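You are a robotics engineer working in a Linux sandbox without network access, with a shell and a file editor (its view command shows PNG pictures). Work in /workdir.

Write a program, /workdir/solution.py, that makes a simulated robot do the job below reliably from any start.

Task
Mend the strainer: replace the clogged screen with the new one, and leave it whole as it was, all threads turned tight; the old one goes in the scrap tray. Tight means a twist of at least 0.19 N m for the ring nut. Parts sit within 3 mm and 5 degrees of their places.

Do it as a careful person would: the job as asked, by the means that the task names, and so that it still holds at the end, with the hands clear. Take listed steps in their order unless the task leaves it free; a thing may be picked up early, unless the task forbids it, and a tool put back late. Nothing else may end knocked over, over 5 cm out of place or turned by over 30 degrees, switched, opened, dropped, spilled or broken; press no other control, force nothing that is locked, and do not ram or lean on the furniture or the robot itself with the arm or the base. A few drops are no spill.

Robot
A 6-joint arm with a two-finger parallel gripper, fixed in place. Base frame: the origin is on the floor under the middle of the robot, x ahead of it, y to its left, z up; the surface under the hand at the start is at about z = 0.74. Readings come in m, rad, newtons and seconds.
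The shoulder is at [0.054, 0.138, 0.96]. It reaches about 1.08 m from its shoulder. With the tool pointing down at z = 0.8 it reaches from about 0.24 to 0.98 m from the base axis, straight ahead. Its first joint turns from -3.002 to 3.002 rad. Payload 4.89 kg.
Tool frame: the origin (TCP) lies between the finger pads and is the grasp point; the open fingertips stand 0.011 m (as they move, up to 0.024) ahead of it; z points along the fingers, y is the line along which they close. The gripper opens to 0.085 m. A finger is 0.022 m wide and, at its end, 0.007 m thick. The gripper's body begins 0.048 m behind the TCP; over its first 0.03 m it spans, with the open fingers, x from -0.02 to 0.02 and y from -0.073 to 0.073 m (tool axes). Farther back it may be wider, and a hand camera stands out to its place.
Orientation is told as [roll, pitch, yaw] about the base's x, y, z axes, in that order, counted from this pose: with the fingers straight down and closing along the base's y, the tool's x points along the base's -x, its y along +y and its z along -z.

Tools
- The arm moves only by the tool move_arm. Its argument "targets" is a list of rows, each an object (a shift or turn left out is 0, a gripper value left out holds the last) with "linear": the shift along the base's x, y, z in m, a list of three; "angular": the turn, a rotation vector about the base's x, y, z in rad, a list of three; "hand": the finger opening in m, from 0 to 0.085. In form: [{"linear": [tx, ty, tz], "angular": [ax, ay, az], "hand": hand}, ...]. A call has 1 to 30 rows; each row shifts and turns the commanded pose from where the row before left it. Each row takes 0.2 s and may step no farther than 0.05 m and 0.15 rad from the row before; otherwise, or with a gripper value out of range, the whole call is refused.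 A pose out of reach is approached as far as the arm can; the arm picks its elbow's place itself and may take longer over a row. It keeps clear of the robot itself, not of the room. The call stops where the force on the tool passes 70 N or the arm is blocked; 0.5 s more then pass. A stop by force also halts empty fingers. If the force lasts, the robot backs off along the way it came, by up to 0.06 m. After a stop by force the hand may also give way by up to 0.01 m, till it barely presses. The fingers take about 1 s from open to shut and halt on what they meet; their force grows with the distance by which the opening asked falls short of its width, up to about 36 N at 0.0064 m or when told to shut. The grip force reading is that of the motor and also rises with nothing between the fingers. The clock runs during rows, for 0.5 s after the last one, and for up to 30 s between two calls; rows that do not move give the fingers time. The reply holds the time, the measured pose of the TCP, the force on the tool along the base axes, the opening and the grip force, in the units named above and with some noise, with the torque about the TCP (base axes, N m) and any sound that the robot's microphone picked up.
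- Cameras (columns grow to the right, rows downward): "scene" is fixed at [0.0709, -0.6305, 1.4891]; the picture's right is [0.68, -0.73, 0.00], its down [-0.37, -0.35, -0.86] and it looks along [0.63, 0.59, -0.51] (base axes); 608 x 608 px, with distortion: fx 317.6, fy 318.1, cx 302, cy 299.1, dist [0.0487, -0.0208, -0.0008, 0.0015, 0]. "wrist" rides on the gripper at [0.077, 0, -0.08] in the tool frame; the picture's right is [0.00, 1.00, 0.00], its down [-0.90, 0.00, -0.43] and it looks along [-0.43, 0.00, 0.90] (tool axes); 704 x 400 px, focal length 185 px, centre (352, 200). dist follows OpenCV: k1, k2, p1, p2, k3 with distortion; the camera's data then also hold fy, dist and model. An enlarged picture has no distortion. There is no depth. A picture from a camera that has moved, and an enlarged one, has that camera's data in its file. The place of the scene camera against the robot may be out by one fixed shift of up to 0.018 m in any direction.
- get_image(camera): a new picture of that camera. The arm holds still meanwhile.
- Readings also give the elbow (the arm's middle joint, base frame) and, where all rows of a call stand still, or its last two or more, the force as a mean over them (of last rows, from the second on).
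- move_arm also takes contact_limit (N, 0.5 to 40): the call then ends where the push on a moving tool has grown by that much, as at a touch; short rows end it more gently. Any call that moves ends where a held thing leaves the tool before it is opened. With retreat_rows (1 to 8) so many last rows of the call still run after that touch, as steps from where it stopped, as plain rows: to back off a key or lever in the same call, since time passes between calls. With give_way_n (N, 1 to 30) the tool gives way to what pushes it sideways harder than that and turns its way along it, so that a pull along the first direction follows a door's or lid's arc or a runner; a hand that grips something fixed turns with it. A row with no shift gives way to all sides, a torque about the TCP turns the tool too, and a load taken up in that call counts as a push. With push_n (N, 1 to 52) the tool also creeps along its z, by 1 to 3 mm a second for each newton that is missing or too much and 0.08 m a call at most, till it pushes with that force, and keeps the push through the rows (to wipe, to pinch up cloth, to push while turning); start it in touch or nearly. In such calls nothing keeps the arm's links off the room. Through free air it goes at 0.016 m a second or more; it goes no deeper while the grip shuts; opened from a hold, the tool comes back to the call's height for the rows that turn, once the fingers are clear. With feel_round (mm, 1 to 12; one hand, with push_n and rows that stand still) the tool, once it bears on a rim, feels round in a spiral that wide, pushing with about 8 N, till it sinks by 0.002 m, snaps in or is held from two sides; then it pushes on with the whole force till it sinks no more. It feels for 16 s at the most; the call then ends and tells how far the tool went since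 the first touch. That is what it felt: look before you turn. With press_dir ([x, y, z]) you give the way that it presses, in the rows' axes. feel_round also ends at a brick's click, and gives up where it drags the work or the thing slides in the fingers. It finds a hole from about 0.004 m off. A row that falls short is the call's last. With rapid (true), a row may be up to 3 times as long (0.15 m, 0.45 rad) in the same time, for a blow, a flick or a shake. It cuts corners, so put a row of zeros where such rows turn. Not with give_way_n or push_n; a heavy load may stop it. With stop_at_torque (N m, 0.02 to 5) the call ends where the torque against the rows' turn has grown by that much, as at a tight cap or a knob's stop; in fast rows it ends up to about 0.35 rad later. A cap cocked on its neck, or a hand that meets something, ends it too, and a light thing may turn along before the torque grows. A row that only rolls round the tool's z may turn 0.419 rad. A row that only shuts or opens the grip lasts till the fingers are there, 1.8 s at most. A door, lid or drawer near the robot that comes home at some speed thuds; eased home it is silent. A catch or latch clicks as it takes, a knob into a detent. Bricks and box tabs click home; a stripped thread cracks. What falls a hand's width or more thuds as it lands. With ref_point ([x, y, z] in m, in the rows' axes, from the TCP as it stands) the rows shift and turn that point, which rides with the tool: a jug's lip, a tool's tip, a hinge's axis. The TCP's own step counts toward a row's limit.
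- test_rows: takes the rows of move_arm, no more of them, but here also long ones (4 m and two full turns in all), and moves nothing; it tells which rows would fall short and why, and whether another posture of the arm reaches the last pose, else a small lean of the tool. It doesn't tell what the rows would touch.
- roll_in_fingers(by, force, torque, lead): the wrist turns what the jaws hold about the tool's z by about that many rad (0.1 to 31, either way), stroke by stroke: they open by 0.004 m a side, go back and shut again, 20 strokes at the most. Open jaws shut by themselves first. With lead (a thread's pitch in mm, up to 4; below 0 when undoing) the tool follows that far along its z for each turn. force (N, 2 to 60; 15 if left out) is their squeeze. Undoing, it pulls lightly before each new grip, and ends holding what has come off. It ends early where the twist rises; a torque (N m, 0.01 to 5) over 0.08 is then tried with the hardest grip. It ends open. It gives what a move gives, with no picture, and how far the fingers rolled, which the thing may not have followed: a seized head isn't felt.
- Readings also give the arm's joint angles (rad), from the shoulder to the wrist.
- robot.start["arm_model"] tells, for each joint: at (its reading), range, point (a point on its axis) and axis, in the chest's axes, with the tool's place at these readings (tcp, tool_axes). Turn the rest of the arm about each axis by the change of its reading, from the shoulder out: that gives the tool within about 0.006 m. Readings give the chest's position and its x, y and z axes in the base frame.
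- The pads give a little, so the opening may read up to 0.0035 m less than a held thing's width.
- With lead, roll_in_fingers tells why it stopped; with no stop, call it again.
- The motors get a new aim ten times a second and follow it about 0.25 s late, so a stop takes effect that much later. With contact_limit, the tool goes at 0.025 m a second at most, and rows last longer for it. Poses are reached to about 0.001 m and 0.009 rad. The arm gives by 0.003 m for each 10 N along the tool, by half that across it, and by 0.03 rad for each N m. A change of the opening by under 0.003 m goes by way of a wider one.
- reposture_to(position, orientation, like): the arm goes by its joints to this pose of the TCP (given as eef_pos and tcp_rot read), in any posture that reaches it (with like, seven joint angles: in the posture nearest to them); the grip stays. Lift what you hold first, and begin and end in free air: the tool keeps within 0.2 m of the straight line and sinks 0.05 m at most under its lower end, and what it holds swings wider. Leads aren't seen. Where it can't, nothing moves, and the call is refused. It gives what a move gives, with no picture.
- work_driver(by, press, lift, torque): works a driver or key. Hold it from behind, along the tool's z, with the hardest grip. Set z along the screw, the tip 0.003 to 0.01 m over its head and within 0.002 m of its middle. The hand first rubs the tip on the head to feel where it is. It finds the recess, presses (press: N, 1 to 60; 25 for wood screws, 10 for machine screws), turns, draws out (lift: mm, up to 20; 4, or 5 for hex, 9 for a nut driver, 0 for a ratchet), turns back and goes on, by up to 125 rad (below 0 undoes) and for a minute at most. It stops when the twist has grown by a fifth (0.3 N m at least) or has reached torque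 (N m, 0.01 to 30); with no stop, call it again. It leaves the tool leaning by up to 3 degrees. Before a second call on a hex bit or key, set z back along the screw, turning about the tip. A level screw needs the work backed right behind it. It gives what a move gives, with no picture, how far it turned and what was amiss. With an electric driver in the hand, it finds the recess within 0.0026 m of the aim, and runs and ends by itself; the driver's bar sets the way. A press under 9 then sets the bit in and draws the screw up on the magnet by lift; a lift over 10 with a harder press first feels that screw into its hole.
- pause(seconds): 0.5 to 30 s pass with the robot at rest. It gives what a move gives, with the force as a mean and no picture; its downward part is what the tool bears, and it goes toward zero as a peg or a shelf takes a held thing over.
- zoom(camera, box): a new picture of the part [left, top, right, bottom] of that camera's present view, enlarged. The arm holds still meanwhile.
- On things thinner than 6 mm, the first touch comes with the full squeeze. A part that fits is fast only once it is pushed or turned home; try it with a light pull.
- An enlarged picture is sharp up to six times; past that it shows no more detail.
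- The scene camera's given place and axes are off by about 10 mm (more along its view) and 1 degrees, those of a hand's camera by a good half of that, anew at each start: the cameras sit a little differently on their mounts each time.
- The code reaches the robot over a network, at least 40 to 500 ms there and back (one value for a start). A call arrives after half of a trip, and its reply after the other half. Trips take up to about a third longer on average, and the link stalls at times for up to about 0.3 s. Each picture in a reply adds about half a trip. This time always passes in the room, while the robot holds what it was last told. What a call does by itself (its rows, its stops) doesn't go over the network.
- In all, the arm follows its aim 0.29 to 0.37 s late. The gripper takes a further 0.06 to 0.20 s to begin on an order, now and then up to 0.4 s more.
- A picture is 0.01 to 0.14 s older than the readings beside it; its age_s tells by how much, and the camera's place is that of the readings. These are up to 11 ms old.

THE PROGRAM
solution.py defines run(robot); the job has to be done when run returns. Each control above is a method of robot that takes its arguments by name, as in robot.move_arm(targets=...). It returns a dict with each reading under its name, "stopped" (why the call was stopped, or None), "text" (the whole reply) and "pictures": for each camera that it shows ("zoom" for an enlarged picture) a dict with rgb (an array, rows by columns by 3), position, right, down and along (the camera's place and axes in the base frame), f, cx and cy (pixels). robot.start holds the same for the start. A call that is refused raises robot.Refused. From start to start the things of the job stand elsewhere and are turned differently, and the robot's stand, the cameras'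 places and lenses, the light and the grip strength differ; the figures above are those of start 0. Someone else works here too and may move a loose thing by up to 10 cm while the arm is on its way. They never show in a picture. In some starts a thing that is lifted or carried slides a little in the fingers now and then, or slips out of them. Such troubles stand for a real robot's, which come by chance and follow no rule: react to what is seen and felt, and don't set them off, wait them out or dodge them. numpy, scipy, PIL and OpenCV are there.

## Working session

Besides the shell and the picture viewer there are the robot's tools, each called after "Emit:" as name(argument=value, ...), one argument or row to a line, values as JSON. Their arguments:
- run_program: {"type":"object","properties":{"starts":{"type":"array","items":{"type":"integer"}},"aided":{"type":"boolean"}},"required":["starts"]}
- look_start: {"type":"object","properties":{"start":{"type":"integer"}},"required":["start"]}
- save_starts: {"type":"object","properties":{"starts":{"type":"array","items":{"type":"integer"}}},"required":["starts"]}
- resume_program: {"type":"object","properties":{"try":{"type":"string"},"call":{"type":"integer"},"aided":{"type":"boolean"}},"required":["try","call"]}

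Start 0 reads:
time_s: 0.0
eef_pos: [0.5382, 0.1554, 1.1114]
tcp_rot: [0.0, 0.0, 0.0]
contact_force: [0.4, 0.1, 0.3]
moment: [-0.02, 0.02, 0.01]
gripper_width: 0.0853
gripper_force: 0.0
joint angles: [0.044, -0.014, 0.0, 1.665, 1.651, 1.571, 0.044]
elbow: [0.056, 0.0071, 1.3833]
chest position: [-0.0, 0.0, 0.96]
chest axes: [[1.0, 0.0002, 0.0], [-0.0002, 1.0, 0.0], [0.0, 0.0, 1.0]]
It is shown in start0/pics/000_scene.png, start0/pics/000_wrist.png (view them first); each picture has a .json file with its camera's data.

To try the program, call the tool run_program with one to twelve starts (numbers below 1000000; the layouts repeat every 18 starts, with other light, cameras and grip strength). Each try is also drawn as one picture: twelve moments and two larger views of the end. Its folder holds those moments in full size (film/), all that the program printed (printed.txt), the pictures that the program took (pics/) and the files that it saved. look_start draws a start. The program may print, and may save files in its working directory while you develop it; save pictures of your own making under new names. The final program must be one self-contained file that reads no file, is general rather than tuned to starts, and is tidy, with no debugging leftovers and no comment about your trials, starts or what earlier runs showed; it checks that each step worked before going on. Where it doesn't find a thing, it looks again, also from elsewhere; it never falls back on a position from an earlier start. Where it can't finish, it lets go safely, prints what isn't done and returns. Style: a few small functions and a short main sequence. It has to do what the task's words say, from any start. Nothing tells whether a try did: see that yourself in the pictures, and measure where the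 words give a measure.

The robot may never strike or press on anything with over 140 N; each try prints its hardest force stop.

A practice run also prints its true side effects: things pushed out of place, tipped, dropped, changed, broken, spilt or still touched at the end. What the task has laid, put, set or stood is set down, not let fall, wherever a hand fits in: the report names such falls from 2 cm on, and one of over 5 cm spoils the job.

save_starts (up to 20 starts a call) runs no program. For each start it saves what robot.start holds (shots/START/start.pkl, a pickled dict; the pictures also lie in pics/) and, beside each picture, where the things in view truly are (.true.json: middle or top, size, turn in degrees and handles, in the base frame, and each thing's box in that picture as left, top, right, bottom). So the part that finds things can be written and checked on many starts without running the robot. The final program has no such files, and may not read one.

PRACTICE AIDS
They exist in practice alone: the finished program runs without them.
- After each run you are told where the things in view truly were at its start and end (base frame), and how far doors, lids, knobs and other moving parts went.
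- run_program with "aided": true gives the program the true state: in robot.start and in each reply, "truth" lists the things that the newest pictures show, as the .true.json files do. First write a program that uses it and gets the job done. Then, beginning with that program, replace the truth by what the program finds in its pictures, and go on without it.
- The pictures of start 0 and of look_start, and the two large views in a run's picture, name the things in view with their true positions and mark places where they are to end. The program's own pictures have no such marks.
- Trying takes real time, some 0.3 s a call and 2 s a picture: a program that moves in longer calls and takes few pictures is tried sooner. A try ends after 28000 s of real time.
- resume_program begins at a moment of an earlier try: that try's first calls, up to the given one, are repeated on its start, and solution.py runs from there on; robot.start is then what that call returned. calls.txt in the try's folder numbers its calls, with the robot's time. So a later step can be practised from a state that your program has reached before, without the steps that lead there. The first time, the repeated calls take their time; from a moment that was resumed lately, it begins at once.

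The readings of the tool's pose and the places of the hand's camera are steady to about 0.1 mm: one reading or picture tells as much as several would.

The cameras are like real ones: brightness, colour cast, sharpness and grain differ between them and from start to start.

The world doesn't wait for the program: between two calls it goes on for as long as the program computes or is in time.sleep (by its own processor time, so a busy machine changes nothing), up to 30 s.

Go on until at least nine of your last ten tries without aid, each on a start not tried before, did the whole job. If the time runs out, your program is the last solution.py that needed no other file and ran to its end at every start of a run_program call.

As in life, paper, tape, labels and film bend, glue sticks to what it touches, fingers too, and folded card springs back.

```bash
cd /workdir; ls -laR . | head -50; cat start0/pics/*.json
```

```text
.:
total 16
drwxr-xr-x  4 agent agent 4096 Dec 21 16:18 .
drwxr-xr-x 22 root  root  4096 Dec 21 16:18 ..
drwxr-xr-x  2 agent agent 4096 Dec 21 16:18 pics
drwxr-xr-x  3 agent agent 4096 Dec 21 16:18 start0

./pics:
total 8
drwxr-xr-x 2 agent agent 4096 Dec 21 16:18 .
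drwxr-xr-x 4 agent agent 4096 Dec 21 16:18 ..

./start0:
total 12
drwxr-xr-x 3 agent agent 4096 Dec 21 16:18 .
drwxr-xr-x 4 agent agent 4096 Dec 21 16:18 ..
drwxr-xr-x 2 agent agent 4096 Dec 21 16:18 pics

./start0/pics:
total 780
drwxr-xr-x 2 agent agent   4096 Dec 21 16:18 .
drwxr-xr-x 3 agent agent   4096 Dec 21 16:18 ..
-rw-r--r-- 1 agent agent    278 Jan  1  1970 000_scene.json
-rw-r--r-- 1 agent agent 415046 Jan  1  1970 000_scene.png
-rw-r--r-- 1 agent agent    194 Jan  1  1970 000_wrist.json
-rw-r--r-- 1 agent agent 362479 Jan  1  1970 000_wrist.png
{"position": [0.0709, -0.6305, 1.4891], "right": [0.6822, -0.7312, 0.0], "down": [-0.3712, -0.3464, -0.8615], "along": [0.6299, 0.5877, -0.5077], "f": 317.6, "cx": 302.0, "cy": 299.1, "fy": 318.1, "dist": [0.0487, -0.0208, -0.0008, 0.0015, 0], "model": "radial", "age_s": 0.119}{"position": [0.461, 0.1546, 1.1924], "right": [-0.0008, 1.0, 0.0004], "down": [0.9028, 0.0006, 0.4301], "along": [0.4301, 0.0007, -0.9028], "f": 184.6, "cx": 352.0, "cy": 200.0, "age_s": 0.119}
```

View /workdir/start0/pics/000_scene.png

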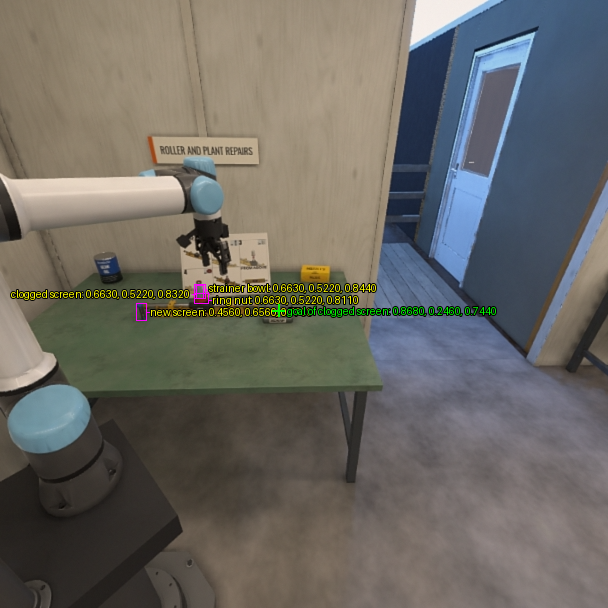

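View /workdir/start0/pics/000_wrist.png

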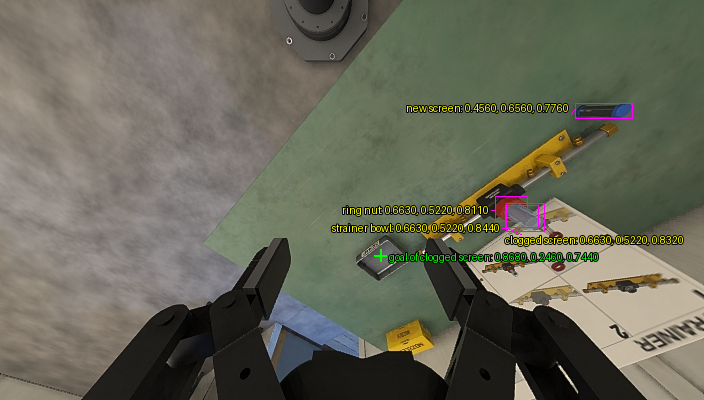

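Emit:
save_starts(
  starts=[0,1,2,3,4,5,6,7,8,9,10,11,12,13,14,15,16,17],
)

```text
shots/0: start.pkl, pics/000_scene.true.json, pics/000_wrist.true.json
shots/1: start.pkl, pics/000_scene.true.json, pics/000_wrist.true.json
shots/2: start.pkl, pics/000_scene.true.json, pics/000_wrist.true.json
shots/3: start.pkl, pics/000_scene.true.json, pics/000_wrist.true.json
shots/4: start.pkl, pics/000_scene.true.json, pics/000_wrist.true.json
shots/5: start.pkl, pics/000_scene.true.json, pics/000_wrist.true.json
shots/6: start.pkl, pics/000_scene.true.json, pics/000_wrist.true.json
shots/7: start.pkl, pics/000_scene.true.json, pics/000_wrist.true.json
shots/8: start.pkl, pics/000_scene.true.json, pics/000_wrist.true.json
shots/9: start.pkl, pics/000_scene.true.json, pics/000_wrist.true.json
shots/10: start.pkl, pics/000_scene.true.json, pics/000_wrist.true.json
shots/11: start.pkl, pics/000_scene.true.json, pics/000_wrist.true.json
shots/12: start.pkl, pics/000_scene.true.json, pics/000_wrist.true.json
shots/13: start.pkl, pics/000_scene.true.json, pics/000_wrist.true.json
shots/14: start.pkl, pics/000_scene.true.json, pics/000_wrist.true.json
shots/15: start.pkl, pics/000_scene.true.json, pics/000_wrist.true.json
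shots/16: start.pkl, pics/000_scene.true.json, pics/000_wrist.true.json
shots/17: start.pkl, pics/000_scene.true.json, pics/000_wrist.true.json
```

```bash
cd /workdir; ls -R shots | head -30; cat shots/0/pics/*.true.json; python3 -c "
import pickle
d=pickle.load(open('shots/0/start.pkl','rb'))
for k,v in d.items():
    if k!='pictures': print(k,':',v)
for k,v in d['pictures'].items(): print(k,{a:(b if a!='rgb' else b.shape) for a,b in v.items()})
"; nproc; free -g; python3 -V; pip list 2>/dev/null
```

```text
shots:
0
1
10
11
12
13
14
15
16
17
2
3
4
5
6
7
8
9

shots/0:
pics
start.pkl

shots/0/pics:
000_scene.json
000_scene.png
000_scene.true.json
000_wrist.json
000_wrist.png
{"time_s": 0.0, "things": [{"name": "new screen", "centre": [0.456, 0.656, 0.776], "size": [0.024, 0.024, 0.072], "yaw": 133.0, "tilt": 0, "foot_top_z": [0.74, 0.812], "box": [136, 303, 146, 320]}, {"name": "strainer bowl", "centre": [0.663, 0.522, 0.844], "size": [0.046, 0.046, 0.064], "yaw": -45.0, "tilt": 0, "foot_top_z": [0.812, 0.876], "box": [194, 284, 205, 298]}, {"name": "ring nut", "centre": [0.663, 0.522, 0.811], "size": [0.057, 0.057, 0.02], "yaw": -45.0, "tilt": 0, "foot_top_z": [0.801, 0.821], "box": [194, 293, 208, 303]}, {"name": "clogged screen", "centre": [0.663, 0.522, 0.832], "size": [0.024, 0.024, 0.072], "yaw": -45.0, "tilt": 0, "foot_top_z": [0.796, 0.868], "box": [196, 285, 203, 298]}, {"name": "scrap tray", "top": [0.868, 0.246, 0.744], "size": [0.124, 0.104], "yaw": -45.0}]}{"time_s": 0.0, "things": [{"name": "new screen", "centre": [0.456, 0.656, 0.776], "size": [0.024, 0.024, 0.072], "yaw": 133.0, "tilt": 0, "foot_top_z": [0.74, 0.812], "box": [575, 103, 632, 118]}, {"name": "strainer bowl", "centre": [0.663, 0.522, 0.844], "size": [0.046, 0.046, 0.064], "yaw": -45.0, "tilt":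 0, "foot_top_z": [0.812, 0.876], "box": [506, 203, 544, 231]}, {"name": "ring nut", "centre": [0.663, 0.522, 0.811], "size": [0.057, 0.057, 0.02], "yaw": -45.0, "tilt": 0, "foot_top_z": [0.801, 0.821], "box": [495, 196, 527, 221]}, {"name": "clogged screen", "centre": [0.663, 0.522, 0.832], "size": [0.024, 0.024, 0.072], "yaw": -45.0, "tilt": 0, "foot_top_z": [0.796, 0.868], "box": [505, 205, 538, 227]}, {"name": "scrap tray", "top": [0.868, 0.246, 0.744], "size": [0.124, 0.104], "yaw": -45.0}]}stopped : None
text : time_s: 0.0
eef_pos: [0.5382, 0.1554, 1.1114]
tcp_rot: [0.0, 0.0, 0.0]
contact_force: [0.4, 0.1, 0.3]
moment: [-0.02, 0.02, 0.01]
gripper_width: 0.0853
gripper_force: 0.0
joint angles: [0.044, -0.014, 0.0, 1.665, 1.651, 1.571, 0.044]
elbow: [0.056, 0.0071, 1.3833]
chest position: [-0.0, 0.0, 0.96]
chest axes: [[1.0, 0.0002, 0.0], [-0.0002, 1.0, 0.0], [0.0, 0.0, 1.0]]
time_s : 0.0
eef_pos : [0.5382, 0.1554, 1.1114]
tcp_rot : [0.0, 0.0, 0.0]
contact_force : [0.4, 0.1, 0.3]
moment : [-0.02, 0.02, 0.01]
gripper_width : 0.0853
gripper_force : 0.0
joint angles : [0.044, -0.014, 0.0, 1.665, 1.651, 1.571, 0.044]
elbow : [0.056, 0.0071, 1.3833]
chest position : [-0.0, 0.0, 0.96]
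chest axes : [[1.0, 0.0002, 0.0], [-0.0002, 1.0, 0.0], [0.0, 0.0, 1.0]]
arm_model : {'at': [0.04433, -0.01414, 0.0, 1.66539, 1.65143, 1.5708, 0.04416], 'range': [[-2.96706, 2.96706], [-1.65806, 1.95477], [0.0, 0.0], [0.03491, 2.86234], [-1.15192, 4.76475], [-2.96706, 2.96706], [-3.05433, 3.05433]], 'point': [[0.06, 0.0, 0.0], [0.0539, 0.1379, 0.0], [0.0539, 0.1379, 0.0], [0.0537, 0.0067, 0.425], [0.444, 0.024, 0.3934], [0.4384, 0.1509, 0.3934], [0.5383, 0.1553, 0.2935]], 'axis': [[0.0, 0.0, 1.0], [-0.0443, 0.999, 0.0], [0.0, 0.0, 0.0], [-0.0443, 0.999, 0.0], [0.0443, -0.999, 0.0], [-0.999, -0.0443, -0.0001], [0.0001, 0.0, -1.0]], 'slides': [False, False, False, False, False, False, False], 'tcp': [0.5383, 0.1553, 0.1514], 'tool_axes': [[-1.0, -0.0001, -0.0001], [-0.0001, 1.0, 0.0], [0.0001, 0.0, -1.0]]}
scene {'position': array([ 0.0709, -0.6305,  1.4891]), 'right': array([ 0.6822, -0.7312,  0.    ]), 'down': array([-0.3712, -0.3464, -0.8615]), 'along': array([ 0.6299,  0.5877, -0.5077]), 'f': 317.6, 'cx': 302.0, 'cy': 299.1, 'fy': 318.1, 'dist': array([ 0.0487, -0.0208, -0.0008,  0.0015,  0.    ]), 'model': 'radial', 'age_s': 0.119, 'rgb': (608, 608, 3)}
wrist {'position': array([0.461 , 0.1546, 1.1924]), 'right': array([-8.e-04,  1.e+00,  4.e-04]), 'down': array([9.028e-01, 6.000e-04, 4.301e-01]), 'along': array([ 4.301e-01,  7.000e-04, -9.028e-01]), 'f': 184.6, 'cx': 352.0, 'cy': 200.0, 'age_s': 0.119, 'rgb': (400, 704, 3)}
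2
               total        used        free      shared  buff/cache   available
Mem:               3           0           3           0           0           3
Swap:              0           0           0
Python 3.13.15
```

```bash
cd /workdir; cat > tab.py <<'E'
import pickle,json,numpy as np,sys,glob,os
for s in sorted(map(int,os.listdir('shots'))):
    d=pickle.load(open(f'shots/{s}/start.pkl','rb'))
    t={}
    for c in('scene','wrist'):
        for x in json.load(open(f'shots/{s}/pics/000_{c}.true.json'))['things']: t[x['name']]=x
    print(s,d['eef_pos'],d['tcp_rot'],d['arm_model']['point'][1],d['chest position'],d['pictures']['scene']['position'],d['pictures']['wrist']['f'],d['pictures']['wrist']['rgb'].shape, d['pictures']['wrist'].get('dist'))
    for n,x in t.items(): print('    ',n,x.get('centre',x.get('top')),x['size'],x['yaw'],x.get('foot_top_z'))
E
python3 tab.py
python3 -c "
from PIL import Image
W=Image.new('RGB',(704*3,400*6))
for s in range(18):
    W.paste(Image.open(f'shots/{s}/pics/000_wrist.png'),(704*(s%3),400*(s//3)))
W.crop((0,0,2112,1200)).save('m1.png');W.crop((0,1200,2112,2400)).save('m2.png')
W=Image.new('RGB',(608*3,608*2))
for s in range(6):
    W.paste(Image.open(f'shots/{s}/pics/000_scene.png'),(608*(s%3),608*(s//3)))
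W.save('m3.png')
"
```

```text
0 [0.5382, 0.1554, 1.1114] [0.0, 0.0, 0.0] [0.0539, 0.1379, 0.0] [-0.0, 0.0, 0.96] [ 0.0709 -0.6305  1.4891] 184.6 (400, 704, 3) None
     new screen [0.456, 0.656, 0.776] [0.024, 0.024, 0.072] 133.0 [0.74, 0.812]
     strainer bowl [0.663, 0.522, 0.844] [0.046, 0.046, 0.064] -45.0 [0.812, 0.876]
     ring nut [0.663, 0.522, 0.811] [0.057, 0.057, 0.02] -45.0 [0.801, 0.821]
     clogged screen [0.663, 0.522, 0.832] [0.024, 0.024, 0.072] -45.0 [0.796, 0.868]
     scrap tray [0.868, 0.246, 0.744] [0.124, 0.104] -45.0 None
1 [0.5533, 0.0891, 1.0541] [0.0, 0.0, 0.0] [0.0726, 0.1374, 0.0] [0.0, 0.0, 0.9601] [ 0.0742 -0.4822  1.3322] 184.6 (400, 704, 3) None
     new screen [0.523, 0.464, 0.776] [0.024, 0.024, 0.072] -163.0 [0.74, 0.812]
     strainer bowl [0.663, 0.522, 0.844] [0.046, 0.046, 0.064] -45.0 [0.812, 0.876]
     ring nut [0.663, 0.522, 0.811] [0.057, 0.057, 0.02] -45.0 [0.801, 0.821]
     clogged screen [0.663, 0.522, 0.832] [0.024, 0.024, 0.072] -45.0 [0.796, 0.868]
     scrap tray [0.868, 0.246, 0.744] [0.124, 0.104] -45.0 None
2 [0.5594, 0.0335, 1.0652] [0.0, 0.0, 0.0] [0.088, 0.1351, 0.0] [-0.0001, 0.0, 0.96] [ 0.0653 -0.4707  1.3443] 184.6 (400, 704, 3) None
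     new screen [0.306, 0.692, 0.776] [0.024, 0.024, 0.072] 136.0 [0.74, 0.812]
     strainer bowl [0.628, 0.628, 0.844] [0.046, 0.046, 0.064] -45.0 [0.812, 0.876]
     ring nut [0.628, 0.628, 0.811] [0.057, 0.057, 0.02] -45.0 [0.801, 0.821]
     clogged screen [0.628, 0.628, 0.832] [0.024, 0.024, 0.072] -45.0 [0.796, 0.868]
     scrap tray [0.833, 0.352, 0.744] [0.124, 0.104] -45.0 None
3 [0.4881, 0.4011, 1.0722] [0.0, 0.0, 0.0] [-0.0089, 0.1196, 0.0] [-0.0, 0.0, 0.96] [ 0.2296 -0.6184  1.3441] 184.6 (400, 704, 3) None
     new screen [0.327, 0.75, 0.776] [0.024, 0.024, 0.072] 33.0 [0.74, 0.812]
     strainer bowl [0.593, 0.663, 0.844] [0.046, 0.046, 0.064] -45.0 [0.812, 0.876]
     ring nut [0.593, 0.663, 0.811] [0.057, 0.057, 0.02] -45.0 [0.801, 0.821]
     clogged screen [0.593, 0.663, 0.832] [0.024, 0.024, 0.072] -45.0 [0.796, 0.868]
     scrap tray [0.798, 0.387, 0.755] [0.13, 0.11, 0.03] -45.0 [0.74, 0.77]
4 [0.4315, 0.425, 1.1083] [0.0, 0.0, 0.0] [-0.0193, 0.1129, 0.0] [0.0, -0.0, 0.9599] [ 0.0602 -0.469   1.3406] 184.6 (400, 704, 3) None
     new screen [0.399, 0.459, 0.776] [0.024, 0.024, 0.072] -89.0 [0.74, 0.812]
     strainer bowl [0.451, 0.593, 0.844] [0.046, 0.046, 0.064] -45.0 [0.812, 0.876]
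     ring nut [0.451, 0.593, 0.811] [0.057, 0.057, 0.02] -45.0 [0.801, 0.821]
     clogged screen [0.451, 0.593, 0.832] [0.024, 0.024, 0.072] -45.0 [0.796, 0.868]
     scrap tray [0.656, 0.317, 0.755] [0.13, 0.11, 0.03] -45.0 [0.74, 0.77]
5 [0.3772, 0.2365, 1.0267] [0.0, 0.0, 0.0] [0.0199, 0.132, 0.0] [0.0, 0.0, 0.9601] [ 0.0609 -0.6196  1.3384] 184.6 (400, 704, 3) None
     new screen [0.525, 0.646, 0.776] [0.024, 0.024, 0.072] -80.0 [0.74, 0.812]
     strainer bowl [0.628, 0.628, 0.844] [0.046, 0.046, 0.064] -45.0 [0.812, 0.876]
     ring nut [0.628, 0.628, 0.811] [0.057, 0.057, 0.02] -45.0 [0.801, 0.821]
     clogged screen [0.628, 0.628, 0.832] [0.024, 0.024, 0.072] -45.0 [0.796, 0.868]
     scrap tray [0.833, 0.352, 0.744] [0.124, 0.104] -45.0 None
6 [0.2747, 0.439, 1.0161] [0.0, 0.0, 0.002] [-0.0426, 0.0923, 0.0] [-0.0, 0.0001, 0.9602] [0.064  0.635  1.3201] 184.6 (400, 704, 3) None
     new screen [0.555, 0.683, 0.776] [0.024, 0.024, 0.072] 163.0 [0.74, 0.812]
     strainer bowl [0.522, 0.593, 0.844] [0.046, 0.046, 0.064] -45.0 [0.812, 0.876]
     ring nut [0.522, 0.593, 0.811] [0.057, 0.057, 0.02] -45.0 [0.801, 0.821]
     clogged screen [0.522, 0.593, 0.832] [0.024, 0.024, 0.072] -45.0 [0.796, 0.868]
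     scrap tray [0.727, 0.317, 0.744] [0.124, 0.104] -45.0 None
7 [0.3193, 0.5351, 1.1059] [0.0, 0.0, 0.0] [-0.0474, 0.0866, 0.0] [0.0001, 0.0001, 0.96] [ 0.2405 -0.474   1.3469] 184.6 (400, 704, 3) None
     new screen [0.328, 0.677, 0.776] [0.024, 0.024, 0.072] 162.0 [0.74, 0.812]
     strainer bowl [0.557, 0.557, 0.844] [0.046, 0.046, 0.064] -45.0 [0.812, 0.876]
     ring nut [0.557, 0.557, 0.811] [0.057, 0.057, 0.02] -45.0 [0.801, 0.821]
     clogged screen [0.557, 0.557, 0.832] [0.024, 0.024, 0.072] -45.0 [0.796, 0.868]
     scrap tray [0.762, 0.282, 0.744] [0.124, 0.104] -45.0 None
8 [0.246, 0.4004, 1.0547] [0.0, 0.0, 0.002] [-0.0416, 0.0933, 0.0] [-0.0, 0.0001, 0.9599] [ 0.0627 -0.6196  1.5033] 184.6 (400, 704, 3) None
     new screen [0.577, 0.386, 0.776] [0.024, 0.024, 0.072] -136.0 [0.74, 0.812]
     strainer bowl [0.699, 0.557, 0.844] [0.046, 0.046, 0.064] -45.0 [0.812, 0.876]
     ring nut [0.699, 0.557, 0.811] [0.057, 0.057, 0.02] -45.0 [0.801, 0.821]
     clogged screen [0.699, 0.557, 0.832] [0.024, 0.024, 0.072] -45.0 [0.796, 0.868]
     scrap tray [0.904, 0.282, 0.744] [0.124, 0.104] -45.0 None
9 [0.5162, 0.2181, 1.0167] [0.0, 0.0, 0.0] [0.0356, 0.1358, 0.0] [0.0001, 0.0001, 0.96] [ 0.0527 -0.6249  1.3247] 184.6 (400, 704, 3) None
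     new screen [0.503, 0.649, 0.776] [0.024, 0.024, 0.072] -26.0 [0.74, 0.812]
     strainer bowl [0.557, 0.699, 0.844] [0.046, 0.046, 0.064] -45.0 [0.812, 0.876]
     ring nut [0.557, 0.699, 0.811] [0.057, 0.057, 0.02] -45.0 [0.801, 0.821]
     clogged screen [0.557, 0.699, 0.832] [0.024, 0.024, 0.072] -45.0 [0.796, 0.868]
     scrap tray [0.762, 0.423, 0.755] [0.13, 0.11, 0.03] -45.0 [0.74, 0.77]
10 [0.2623, 0.3917, 1.0589] [0.0, 0.0, 0.001] [-0.0376, 0.0976, 0.0] [0.0, 0.0, 0.9601] [ 0.2237 -0.4716  1.3293] 184.6 (400, 704, 3) None
     new screen [0.396, 0.519, 0.776] [0.024, 0.024, 0.072] 46.0 [0.74, 0.812]
     strainer bowl [0.557, 0.557, 0.844] [0.046, 0.046, 0.064] -45.0 [0.812, 0.876]
     ring nut [0.557, 0.557, 0.811] [0.057, 0.057, 0.02] -45.0 [0.801, 0.821]
     clogged screen [0.557, 0.557, 0.832] [0.024, 0.024, 0.072] -45.0 [0.796, 0.868]
     scrap tray [0.762, 0.282, 0.744] [0.124, 0.104] -45.0 None
11 [0.4993, 0.3604, 1.0672] [0.0, 0.0, 0.0] [0.0001, 0.1243, 0.0] [-0.0, -0.0001, 0.96] [ 0.0659 -0.4712  1.3424] 184.6 (400, 704, 3) None
     new screen [0.735, 0.668, 0.776] [0.024, 0.024, 0.072] 178.0 [0.74, 0.812]
     strainer bowl [0.663, 0.593, 0.844] [0.046, 0.046, 0.064] -45.0 [0.812, 0.876]
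     ring nut [0.663, 0.593, 0.811] [0.057, 0.057, 0.02] -45.0 [0.801, 0.821]
     clogged screen [0.663, 0.593, 0.832] [0.024, 0.024, 0.072] -45.0 [0.796, 0.868]
     scrap tray [0.868, 0.317, 0.744] [0.124, 0.104] -45.0 None
12 [0.5408, -0.0839, 1.0488] [0.0, 0.0, 0.0] [0.1202, 0.1242, 0.0] [-0.0, -0.0001, 0.96] [0.0724 0.4851 1.3267] 184.6 (400, 704, 3) None
     new screen [0.955, 0.145, 0.776] [0.024, 0.024, 0.072] -153.0 [0.74, 0.812]
     strainer bowl [0.888, 0.1, 0.844] [0.046, 0.046, 0.064] -90.0 [0.812, 0.876]
     ring nut [0.888, 0.1, 0.811] [0.057, 0.057, 0.02] -90.0 [0.801, 0.821]
     clogged screen [0.888, 0.1, 0.832] [0.024, 0.024, 0.072] -90.0 [0.796, 0.868]
     scrap tray [0.838, -0.24, 0.744] [0.124, 0.104] -90.0 None
13 [0.4056, 0.2731, 1.1158] [0.0, 0.0, 0.0] [0.0114, 0.1292, 0.0] [0.0, 0.0001, 0.96] [ 0.0615 -0.6254  1.4871] 184.6 (400, 704, 3) None
     new screen [0.711, 0.459, 0.776] [0.024, 0.024, 0.072] -19.0 [0.74, 0.812]
     strainer bowl [0.699, 0.557, 0.844] [0.046, 0.046, 0.064] -45.0 [0.812, 0.876]
     ring nut [0.699, 0.557, 0.811] [0.057, 0.057, 0.02] -45.0 [0.801, 0.821]
     clogged screen [0.699, 0.557, 0.832] [0.024, 0.024, 0.072] -45.0 [0.796, 0.868]
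     scrap tray [0.904, 0.281, 0.744] [0.124, 0.104] -45.0 None
14 [0.1621, 0.5178, 1.1028] [0.0, 0.0, 0.0] [-0.0642, 0.0602, 0.0] [-0.0001, -0.0, 0.9599] [ 0.2257 -0.6222  1.329 ] 184.6 (400, 704, 3) None
     new screen [0.368, 0.447, 0.776] [0.024, 0.024, 0.072] 2.0 [0.74, 0.812]
     strainer bowl [0.557, 0.486, 0.844] [0.046, 0.046, 0.064] -45.0 [0.812, 0.876]
     ring nut [0.557, 0.486, 0.811] [0.057, 0.057, 0.02] -45.0 [0.801, 0.821]
     clogged screen [0.557, 0.486, 0.832] [0.024, 0.024, 0.072] -45.0 [0.796, 0.868]
     scrap tray [0.762, 0.211, 0.744] [0.124, 0.104] -45.0 None
15 [0.2222, 0.4482, 1.0251] [0.0, 0.0, 0.0] [-0.0513, 0.0816, 0.0] [0.0, 0.0001, 0.9601] [ 0.0673 -0.6288  1.4875] 184.6 (400, 704, 3) None
     new screen [0.587, 0.41, 0.776] [0.024, 0.024, 0.072] -18.0 [0.74, 0.812]
     strainer bowl [0.699, 0.557, 0.844] [0.046, 0.046, 0.064] -45.0 [0.812, 0.876]
     ring nut [0.699, 0.557, 0.811] [0.057, 0.057, 0.02] -45.0 [0.801, 0.821]
     clogged screen [0.699, 0.557, 0.832] [0.024, 0.024, 0.072] -45.0 [0.796, 0.868]
     scrap tray [0.904, 0.281, 0.744] [0.124, 0.104] -45.0 None
16 [0.5277, 0.251, 1.0974] [0.0, 0.0, 0.0] [0.0276, 0.1341, 0.0] [-0.0, 0.0001, 0.9601] [ 0.2309 -0.6188  1.3433] 184.6 (400, 704, 3) None
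     new screen [0.324, 0.683, 0.776] [0.024, 0.024, 0.072] -85.0 [0.74, 0.812]
     strainer bowl [0.557, 0.628, 0.844] [0.046, 0.046, 0.064] -45.0 [0.812, 0.876]
     ring nut [0.557, 0.628, 0.811] [0.057, 0.057, 0.02] -45.0 [0.801, 0.821]
     clogged screen [0.557, 0.628, 0.832] [0.024, 0.024, 0.072] -45.0 [0.796, 0.868]
     scrap tray [0.762, 0.352, 0.755] [0.13, 0.11, 0.03] -45.0 [0.74, 0.77]
17 [0.4181, 0.3931, 1.0312] [0.0, 0.0, 0.0] [-0.0153, 0.1156, 0.0] [-0.0001, -0.0, 0.9599] [ 0.0724 -0.4794  1.3329] 184.6 (400, 704, 3) None
     new screen [0.305, 0.323, 0.776] [0.024, 0.024, 0.072] 69.0 [0.74, 0.812]
     strainer bowl [0.557, 0.486, 0.844] [0.046, 0.046, 0.064] -45.0 [0.812, 0.876]
     ring nut [0.557, 0.486, 0.811] [0.057, 0.057, 0.02] -45.0 [0.801, 0.821]
     clogged screen [0.557, 0.486, 0.832] [0.024, 0.024, 0.072] -45.0 [0.796, 0.868]
     scrap tray [0.762, 0.211, 0.744] [0.124, 0.104] -45.0 None
```

View /workdir/m1.png

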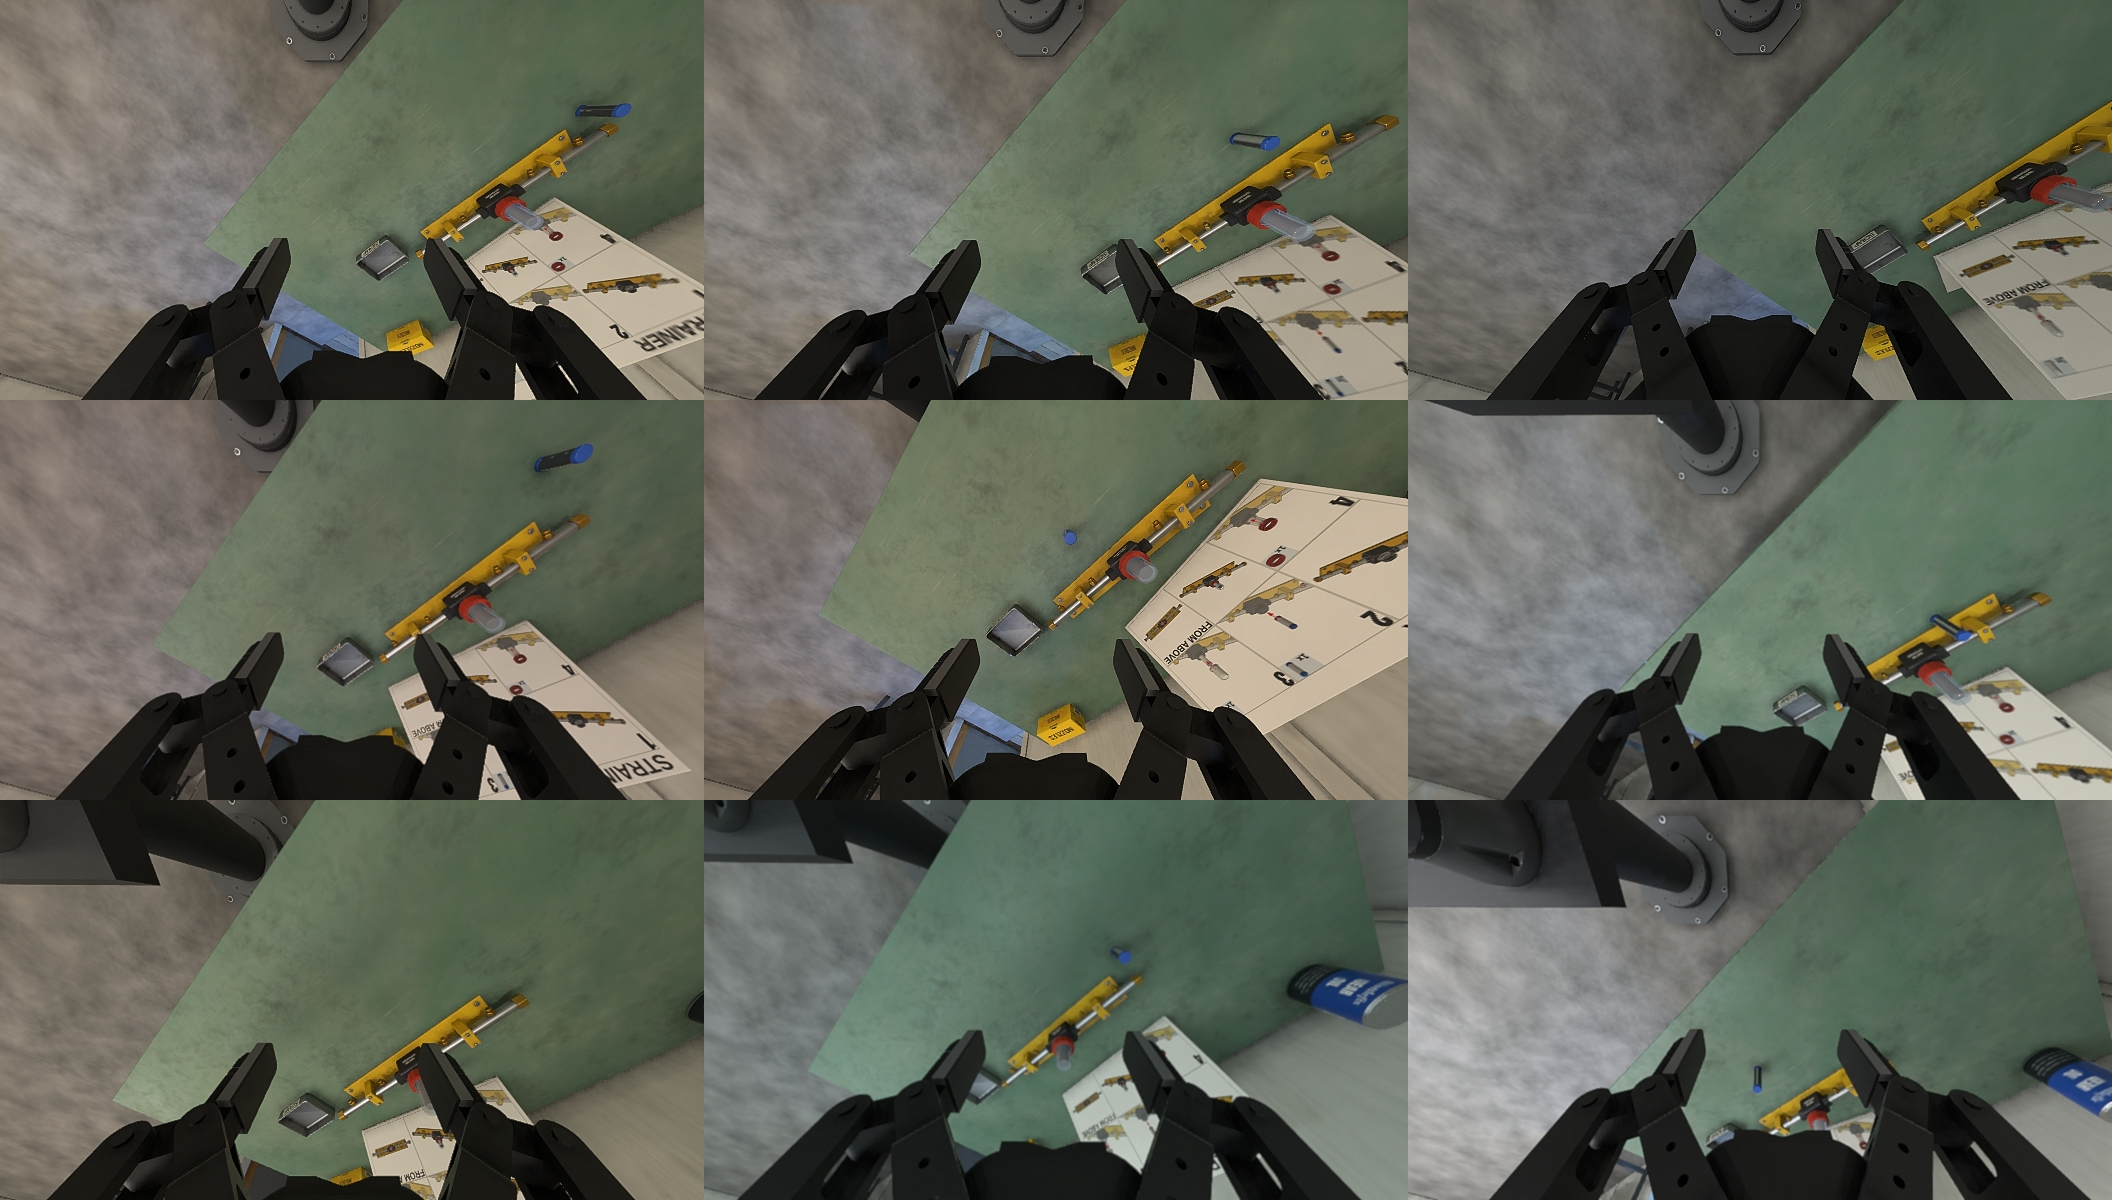

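View /workdir/m2.png

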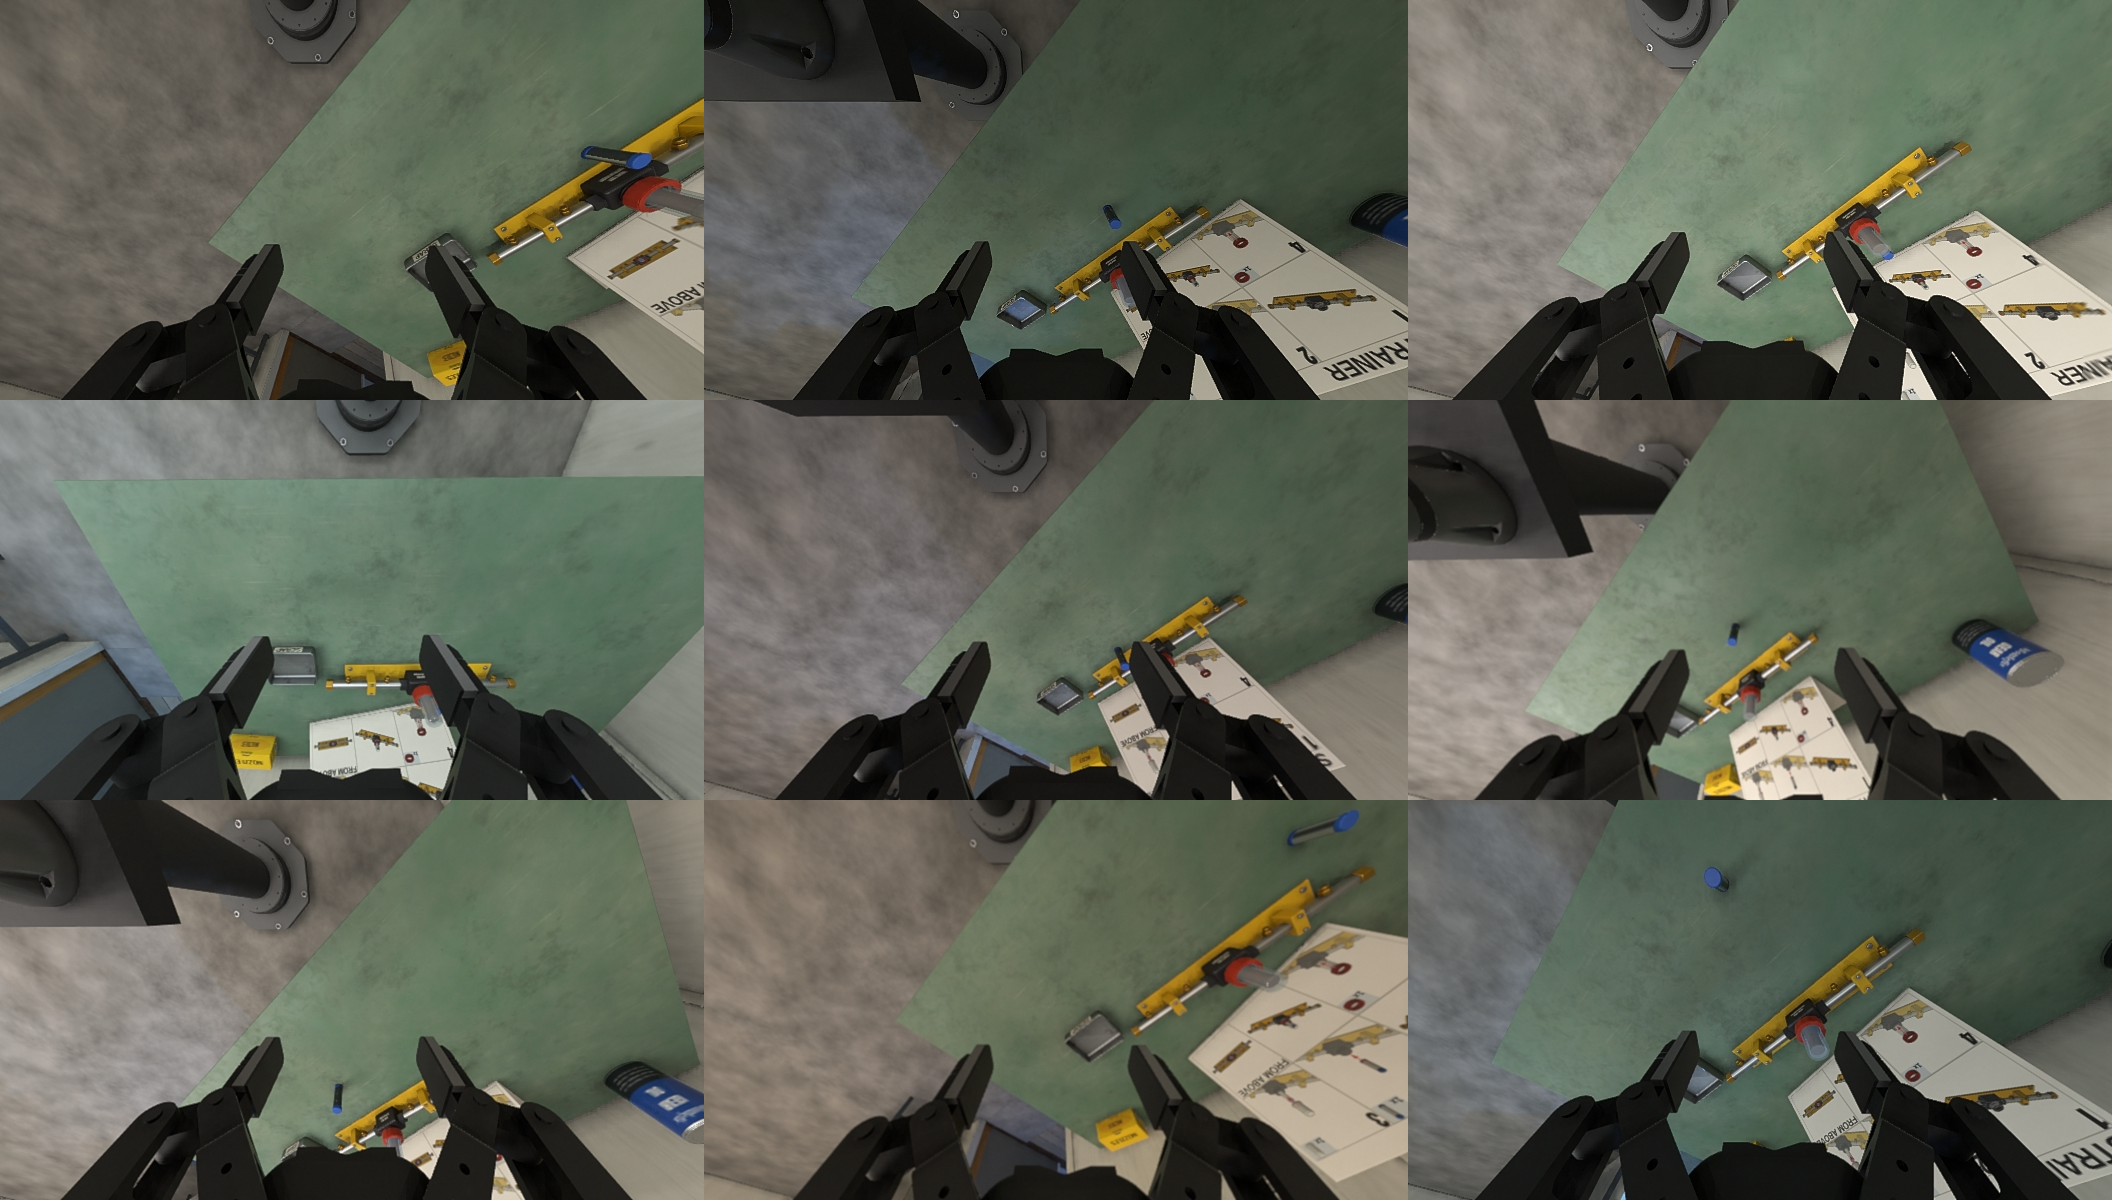

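View /workdir/m3.png

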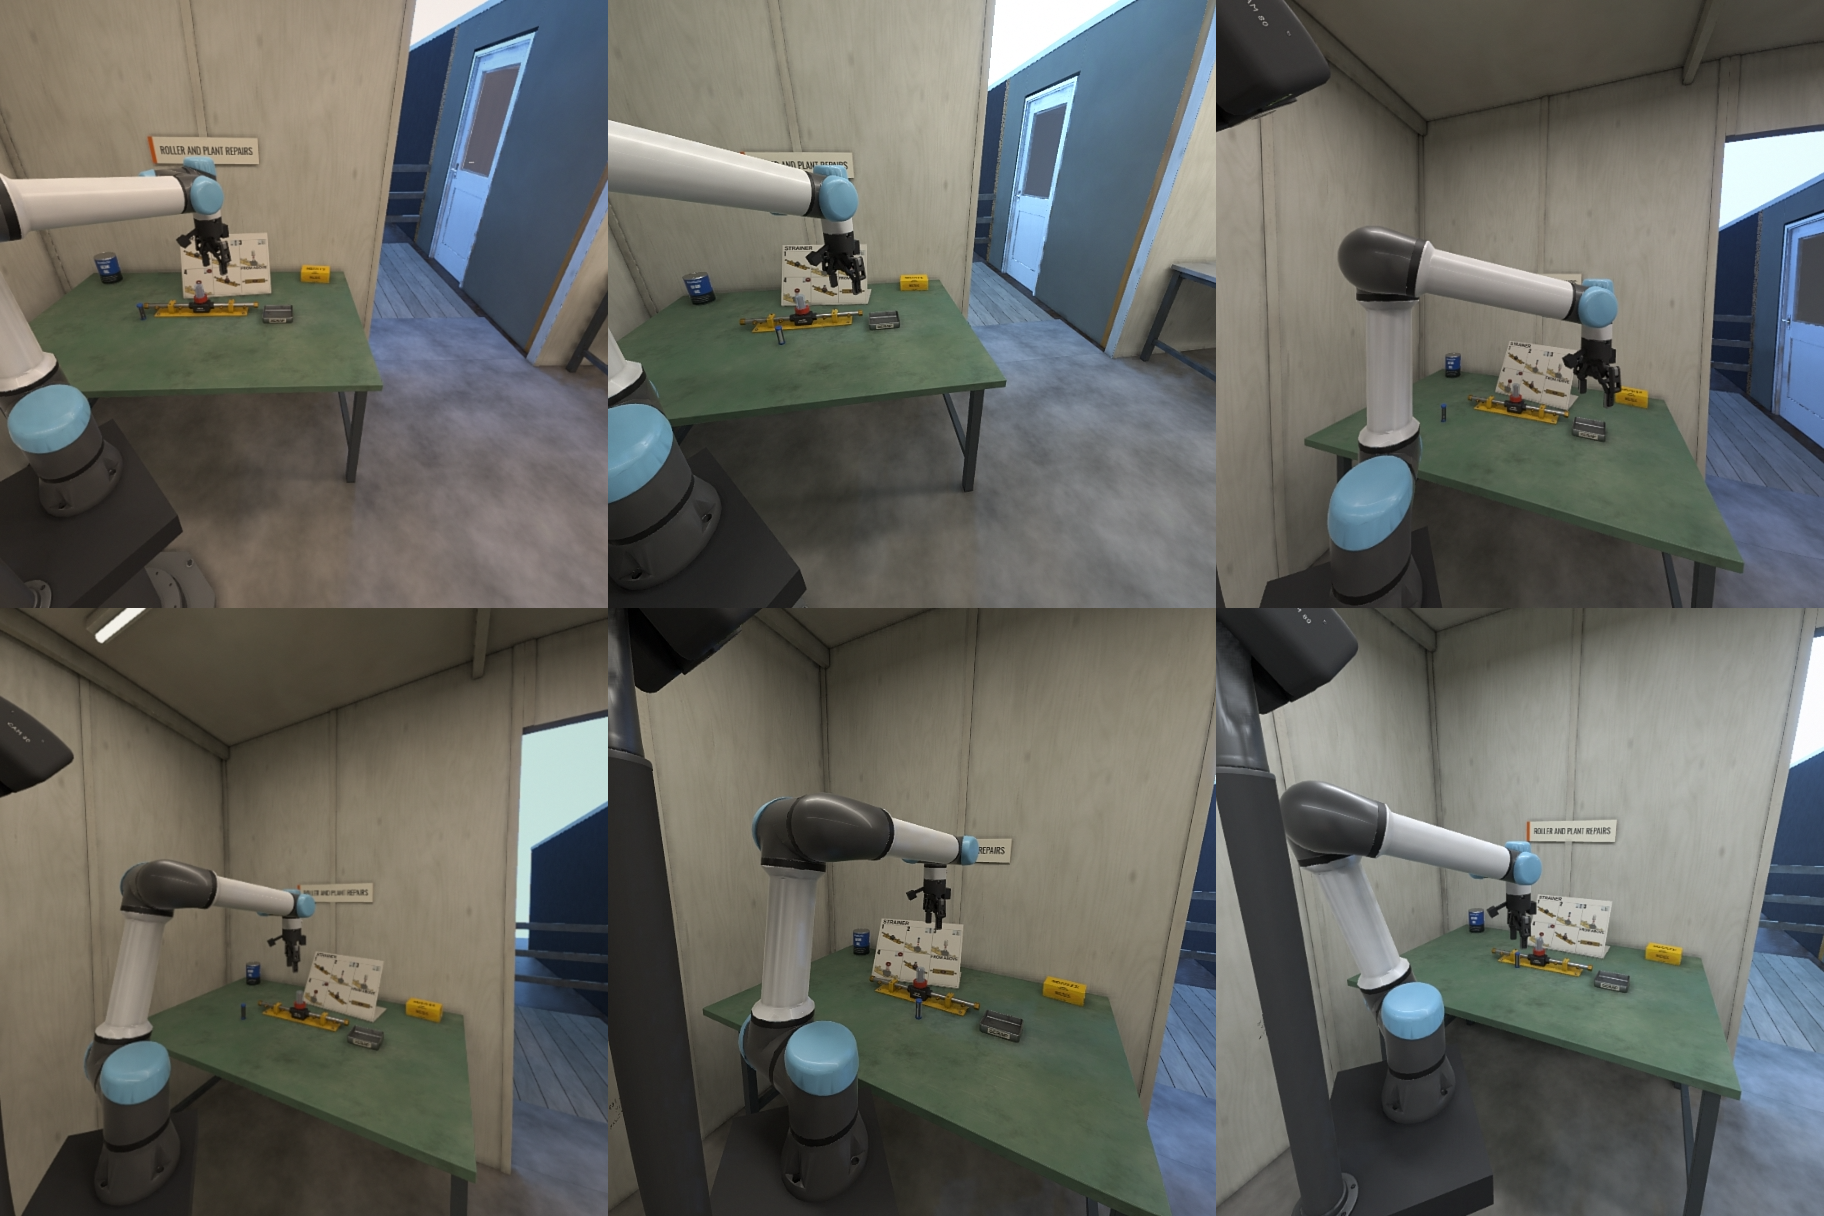

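```bash
cd /workdir; cat > lib.py <<'E'
import numpy as np, cv2
from scipy.spatial.transform import Rotation as Rot
from PIL import Image
class Arm:
    def __init__(s, robot):
        s.r=robot; s.last=robot.start
    @property
    def pos(s): return np.array(s.last['eef_pos'])
    @property
    def rot(s): return Rot.from_euler('xyz', s.last['tcp_rot'])
    def go(s, p=None, yaw=None, rot=None, hand=None, step=0.045, astep=0.14, still=0, **kw):
        p=s.pos if p is None else np.array(p,float)
        if yaw is not None: rot=Rot.from_euler('z',yaw)
        d=p-s.pos; a=np.zeros(3) if rot is None else (rot*s.rot.inv()).as_rotvec()
        n=int(max(1,np.ceil(np.linalg.norm(d)/step),np.ceil(np.linalg.norm(a)/astep)))
        rows=[dict(linear=(d/n).tolist(),angular=(a/n).tolist()) for _ in range(n)]+[dict(linear=[0,0,0]) for _ in range(still)]
        if hand is not None: rows[0]['hand']=hand
        for i in range(0,len(rows),30):
            s.last=s.r.move_arm(targets=rows[i:i+30],**kw)
            if s.last['stopped']: break
        return s.last
    def say(s,tag=''):
        l=s.last
        print(tag,{k:l.get(k) for k in('time_s','eef_pos','tcp_rot','contact_force','moment','gripper_width','gripper_force','stopped')})
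def truth(r,name):
    for t in r['truth']:
        if t['name']==name: return t
def proj(c,p):
    d=np.array(p)-c['position']
    return np.array([c['cx']+c['f']*(d@c['right'])/(d@c['along']),c['cy']+c.get('fy',c['f'])*(d@c['down'])/(d@c['along'])])
def zoom_at(robot,c,p,half,cam='wrist'):
    u,v=proj(c,p)
    H,W=c['rgb'].shape[:2]
    return robot.zoom(camera=cam,box=[int(max(0,u-half)),int(max(0,v-half)),int(min(W,u+half)),int(min(H,v+half))])
E
cat > e1.py <<'E'
def run(robot):
    A=Arm(robot)
    print(robot.start['truth'])
    S=np.array([0.663,0.522,0.74]); f=np.array([1,1,0])/2**.5; z=np.array([0,0,1.])
    r=A.go(S-0.1*f+0.30*z,yaw=np.pi/4)
    print(r['text'], r.keys(), r['pictures'].keys())
    r=robot.get_image(camera='wrist'); print(r['text'],r.keys())
    c=r['pictures']['wrist']
    r=zoom_at(robot,c,S+0.08*z,40); print(r['text'], {k:(v if k!='rgb' else v.shape) for k,v in r['pictures']['zoom'].items()})
    R=Rot.from_euler('z',np.pi/4)*Rot.from_euler('y',-0.9)
    r=A.go(S-0.05*f+0.25*z,rot=R); A.say()
    c=robot.get_image(camera='wrist')['pictures']['wrist']
    robot.zoom(camera='wrist',box=[200,0,500,240])
    robot.zoom(camera='wrist',box=[200,40,360,200])
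    robot.zoom(camera='wrist',box=[340,40,500,200])
    r=A.go(S-0.06*f+0.12*z,rot=Rot.from_euler('z',np.pi/4)*Rot.from_euler('y',-0.5)); A.say()
    c=robot.get_image(camera='wrist')['pictures']['wrist']
    zoom_at(robot,c,S+0.08*z,90)
    robot.zoom(camera='scene',box=[130,230,300,340])
E
cat lib.py e1.py > solution.py
```

```text
(no output)
```

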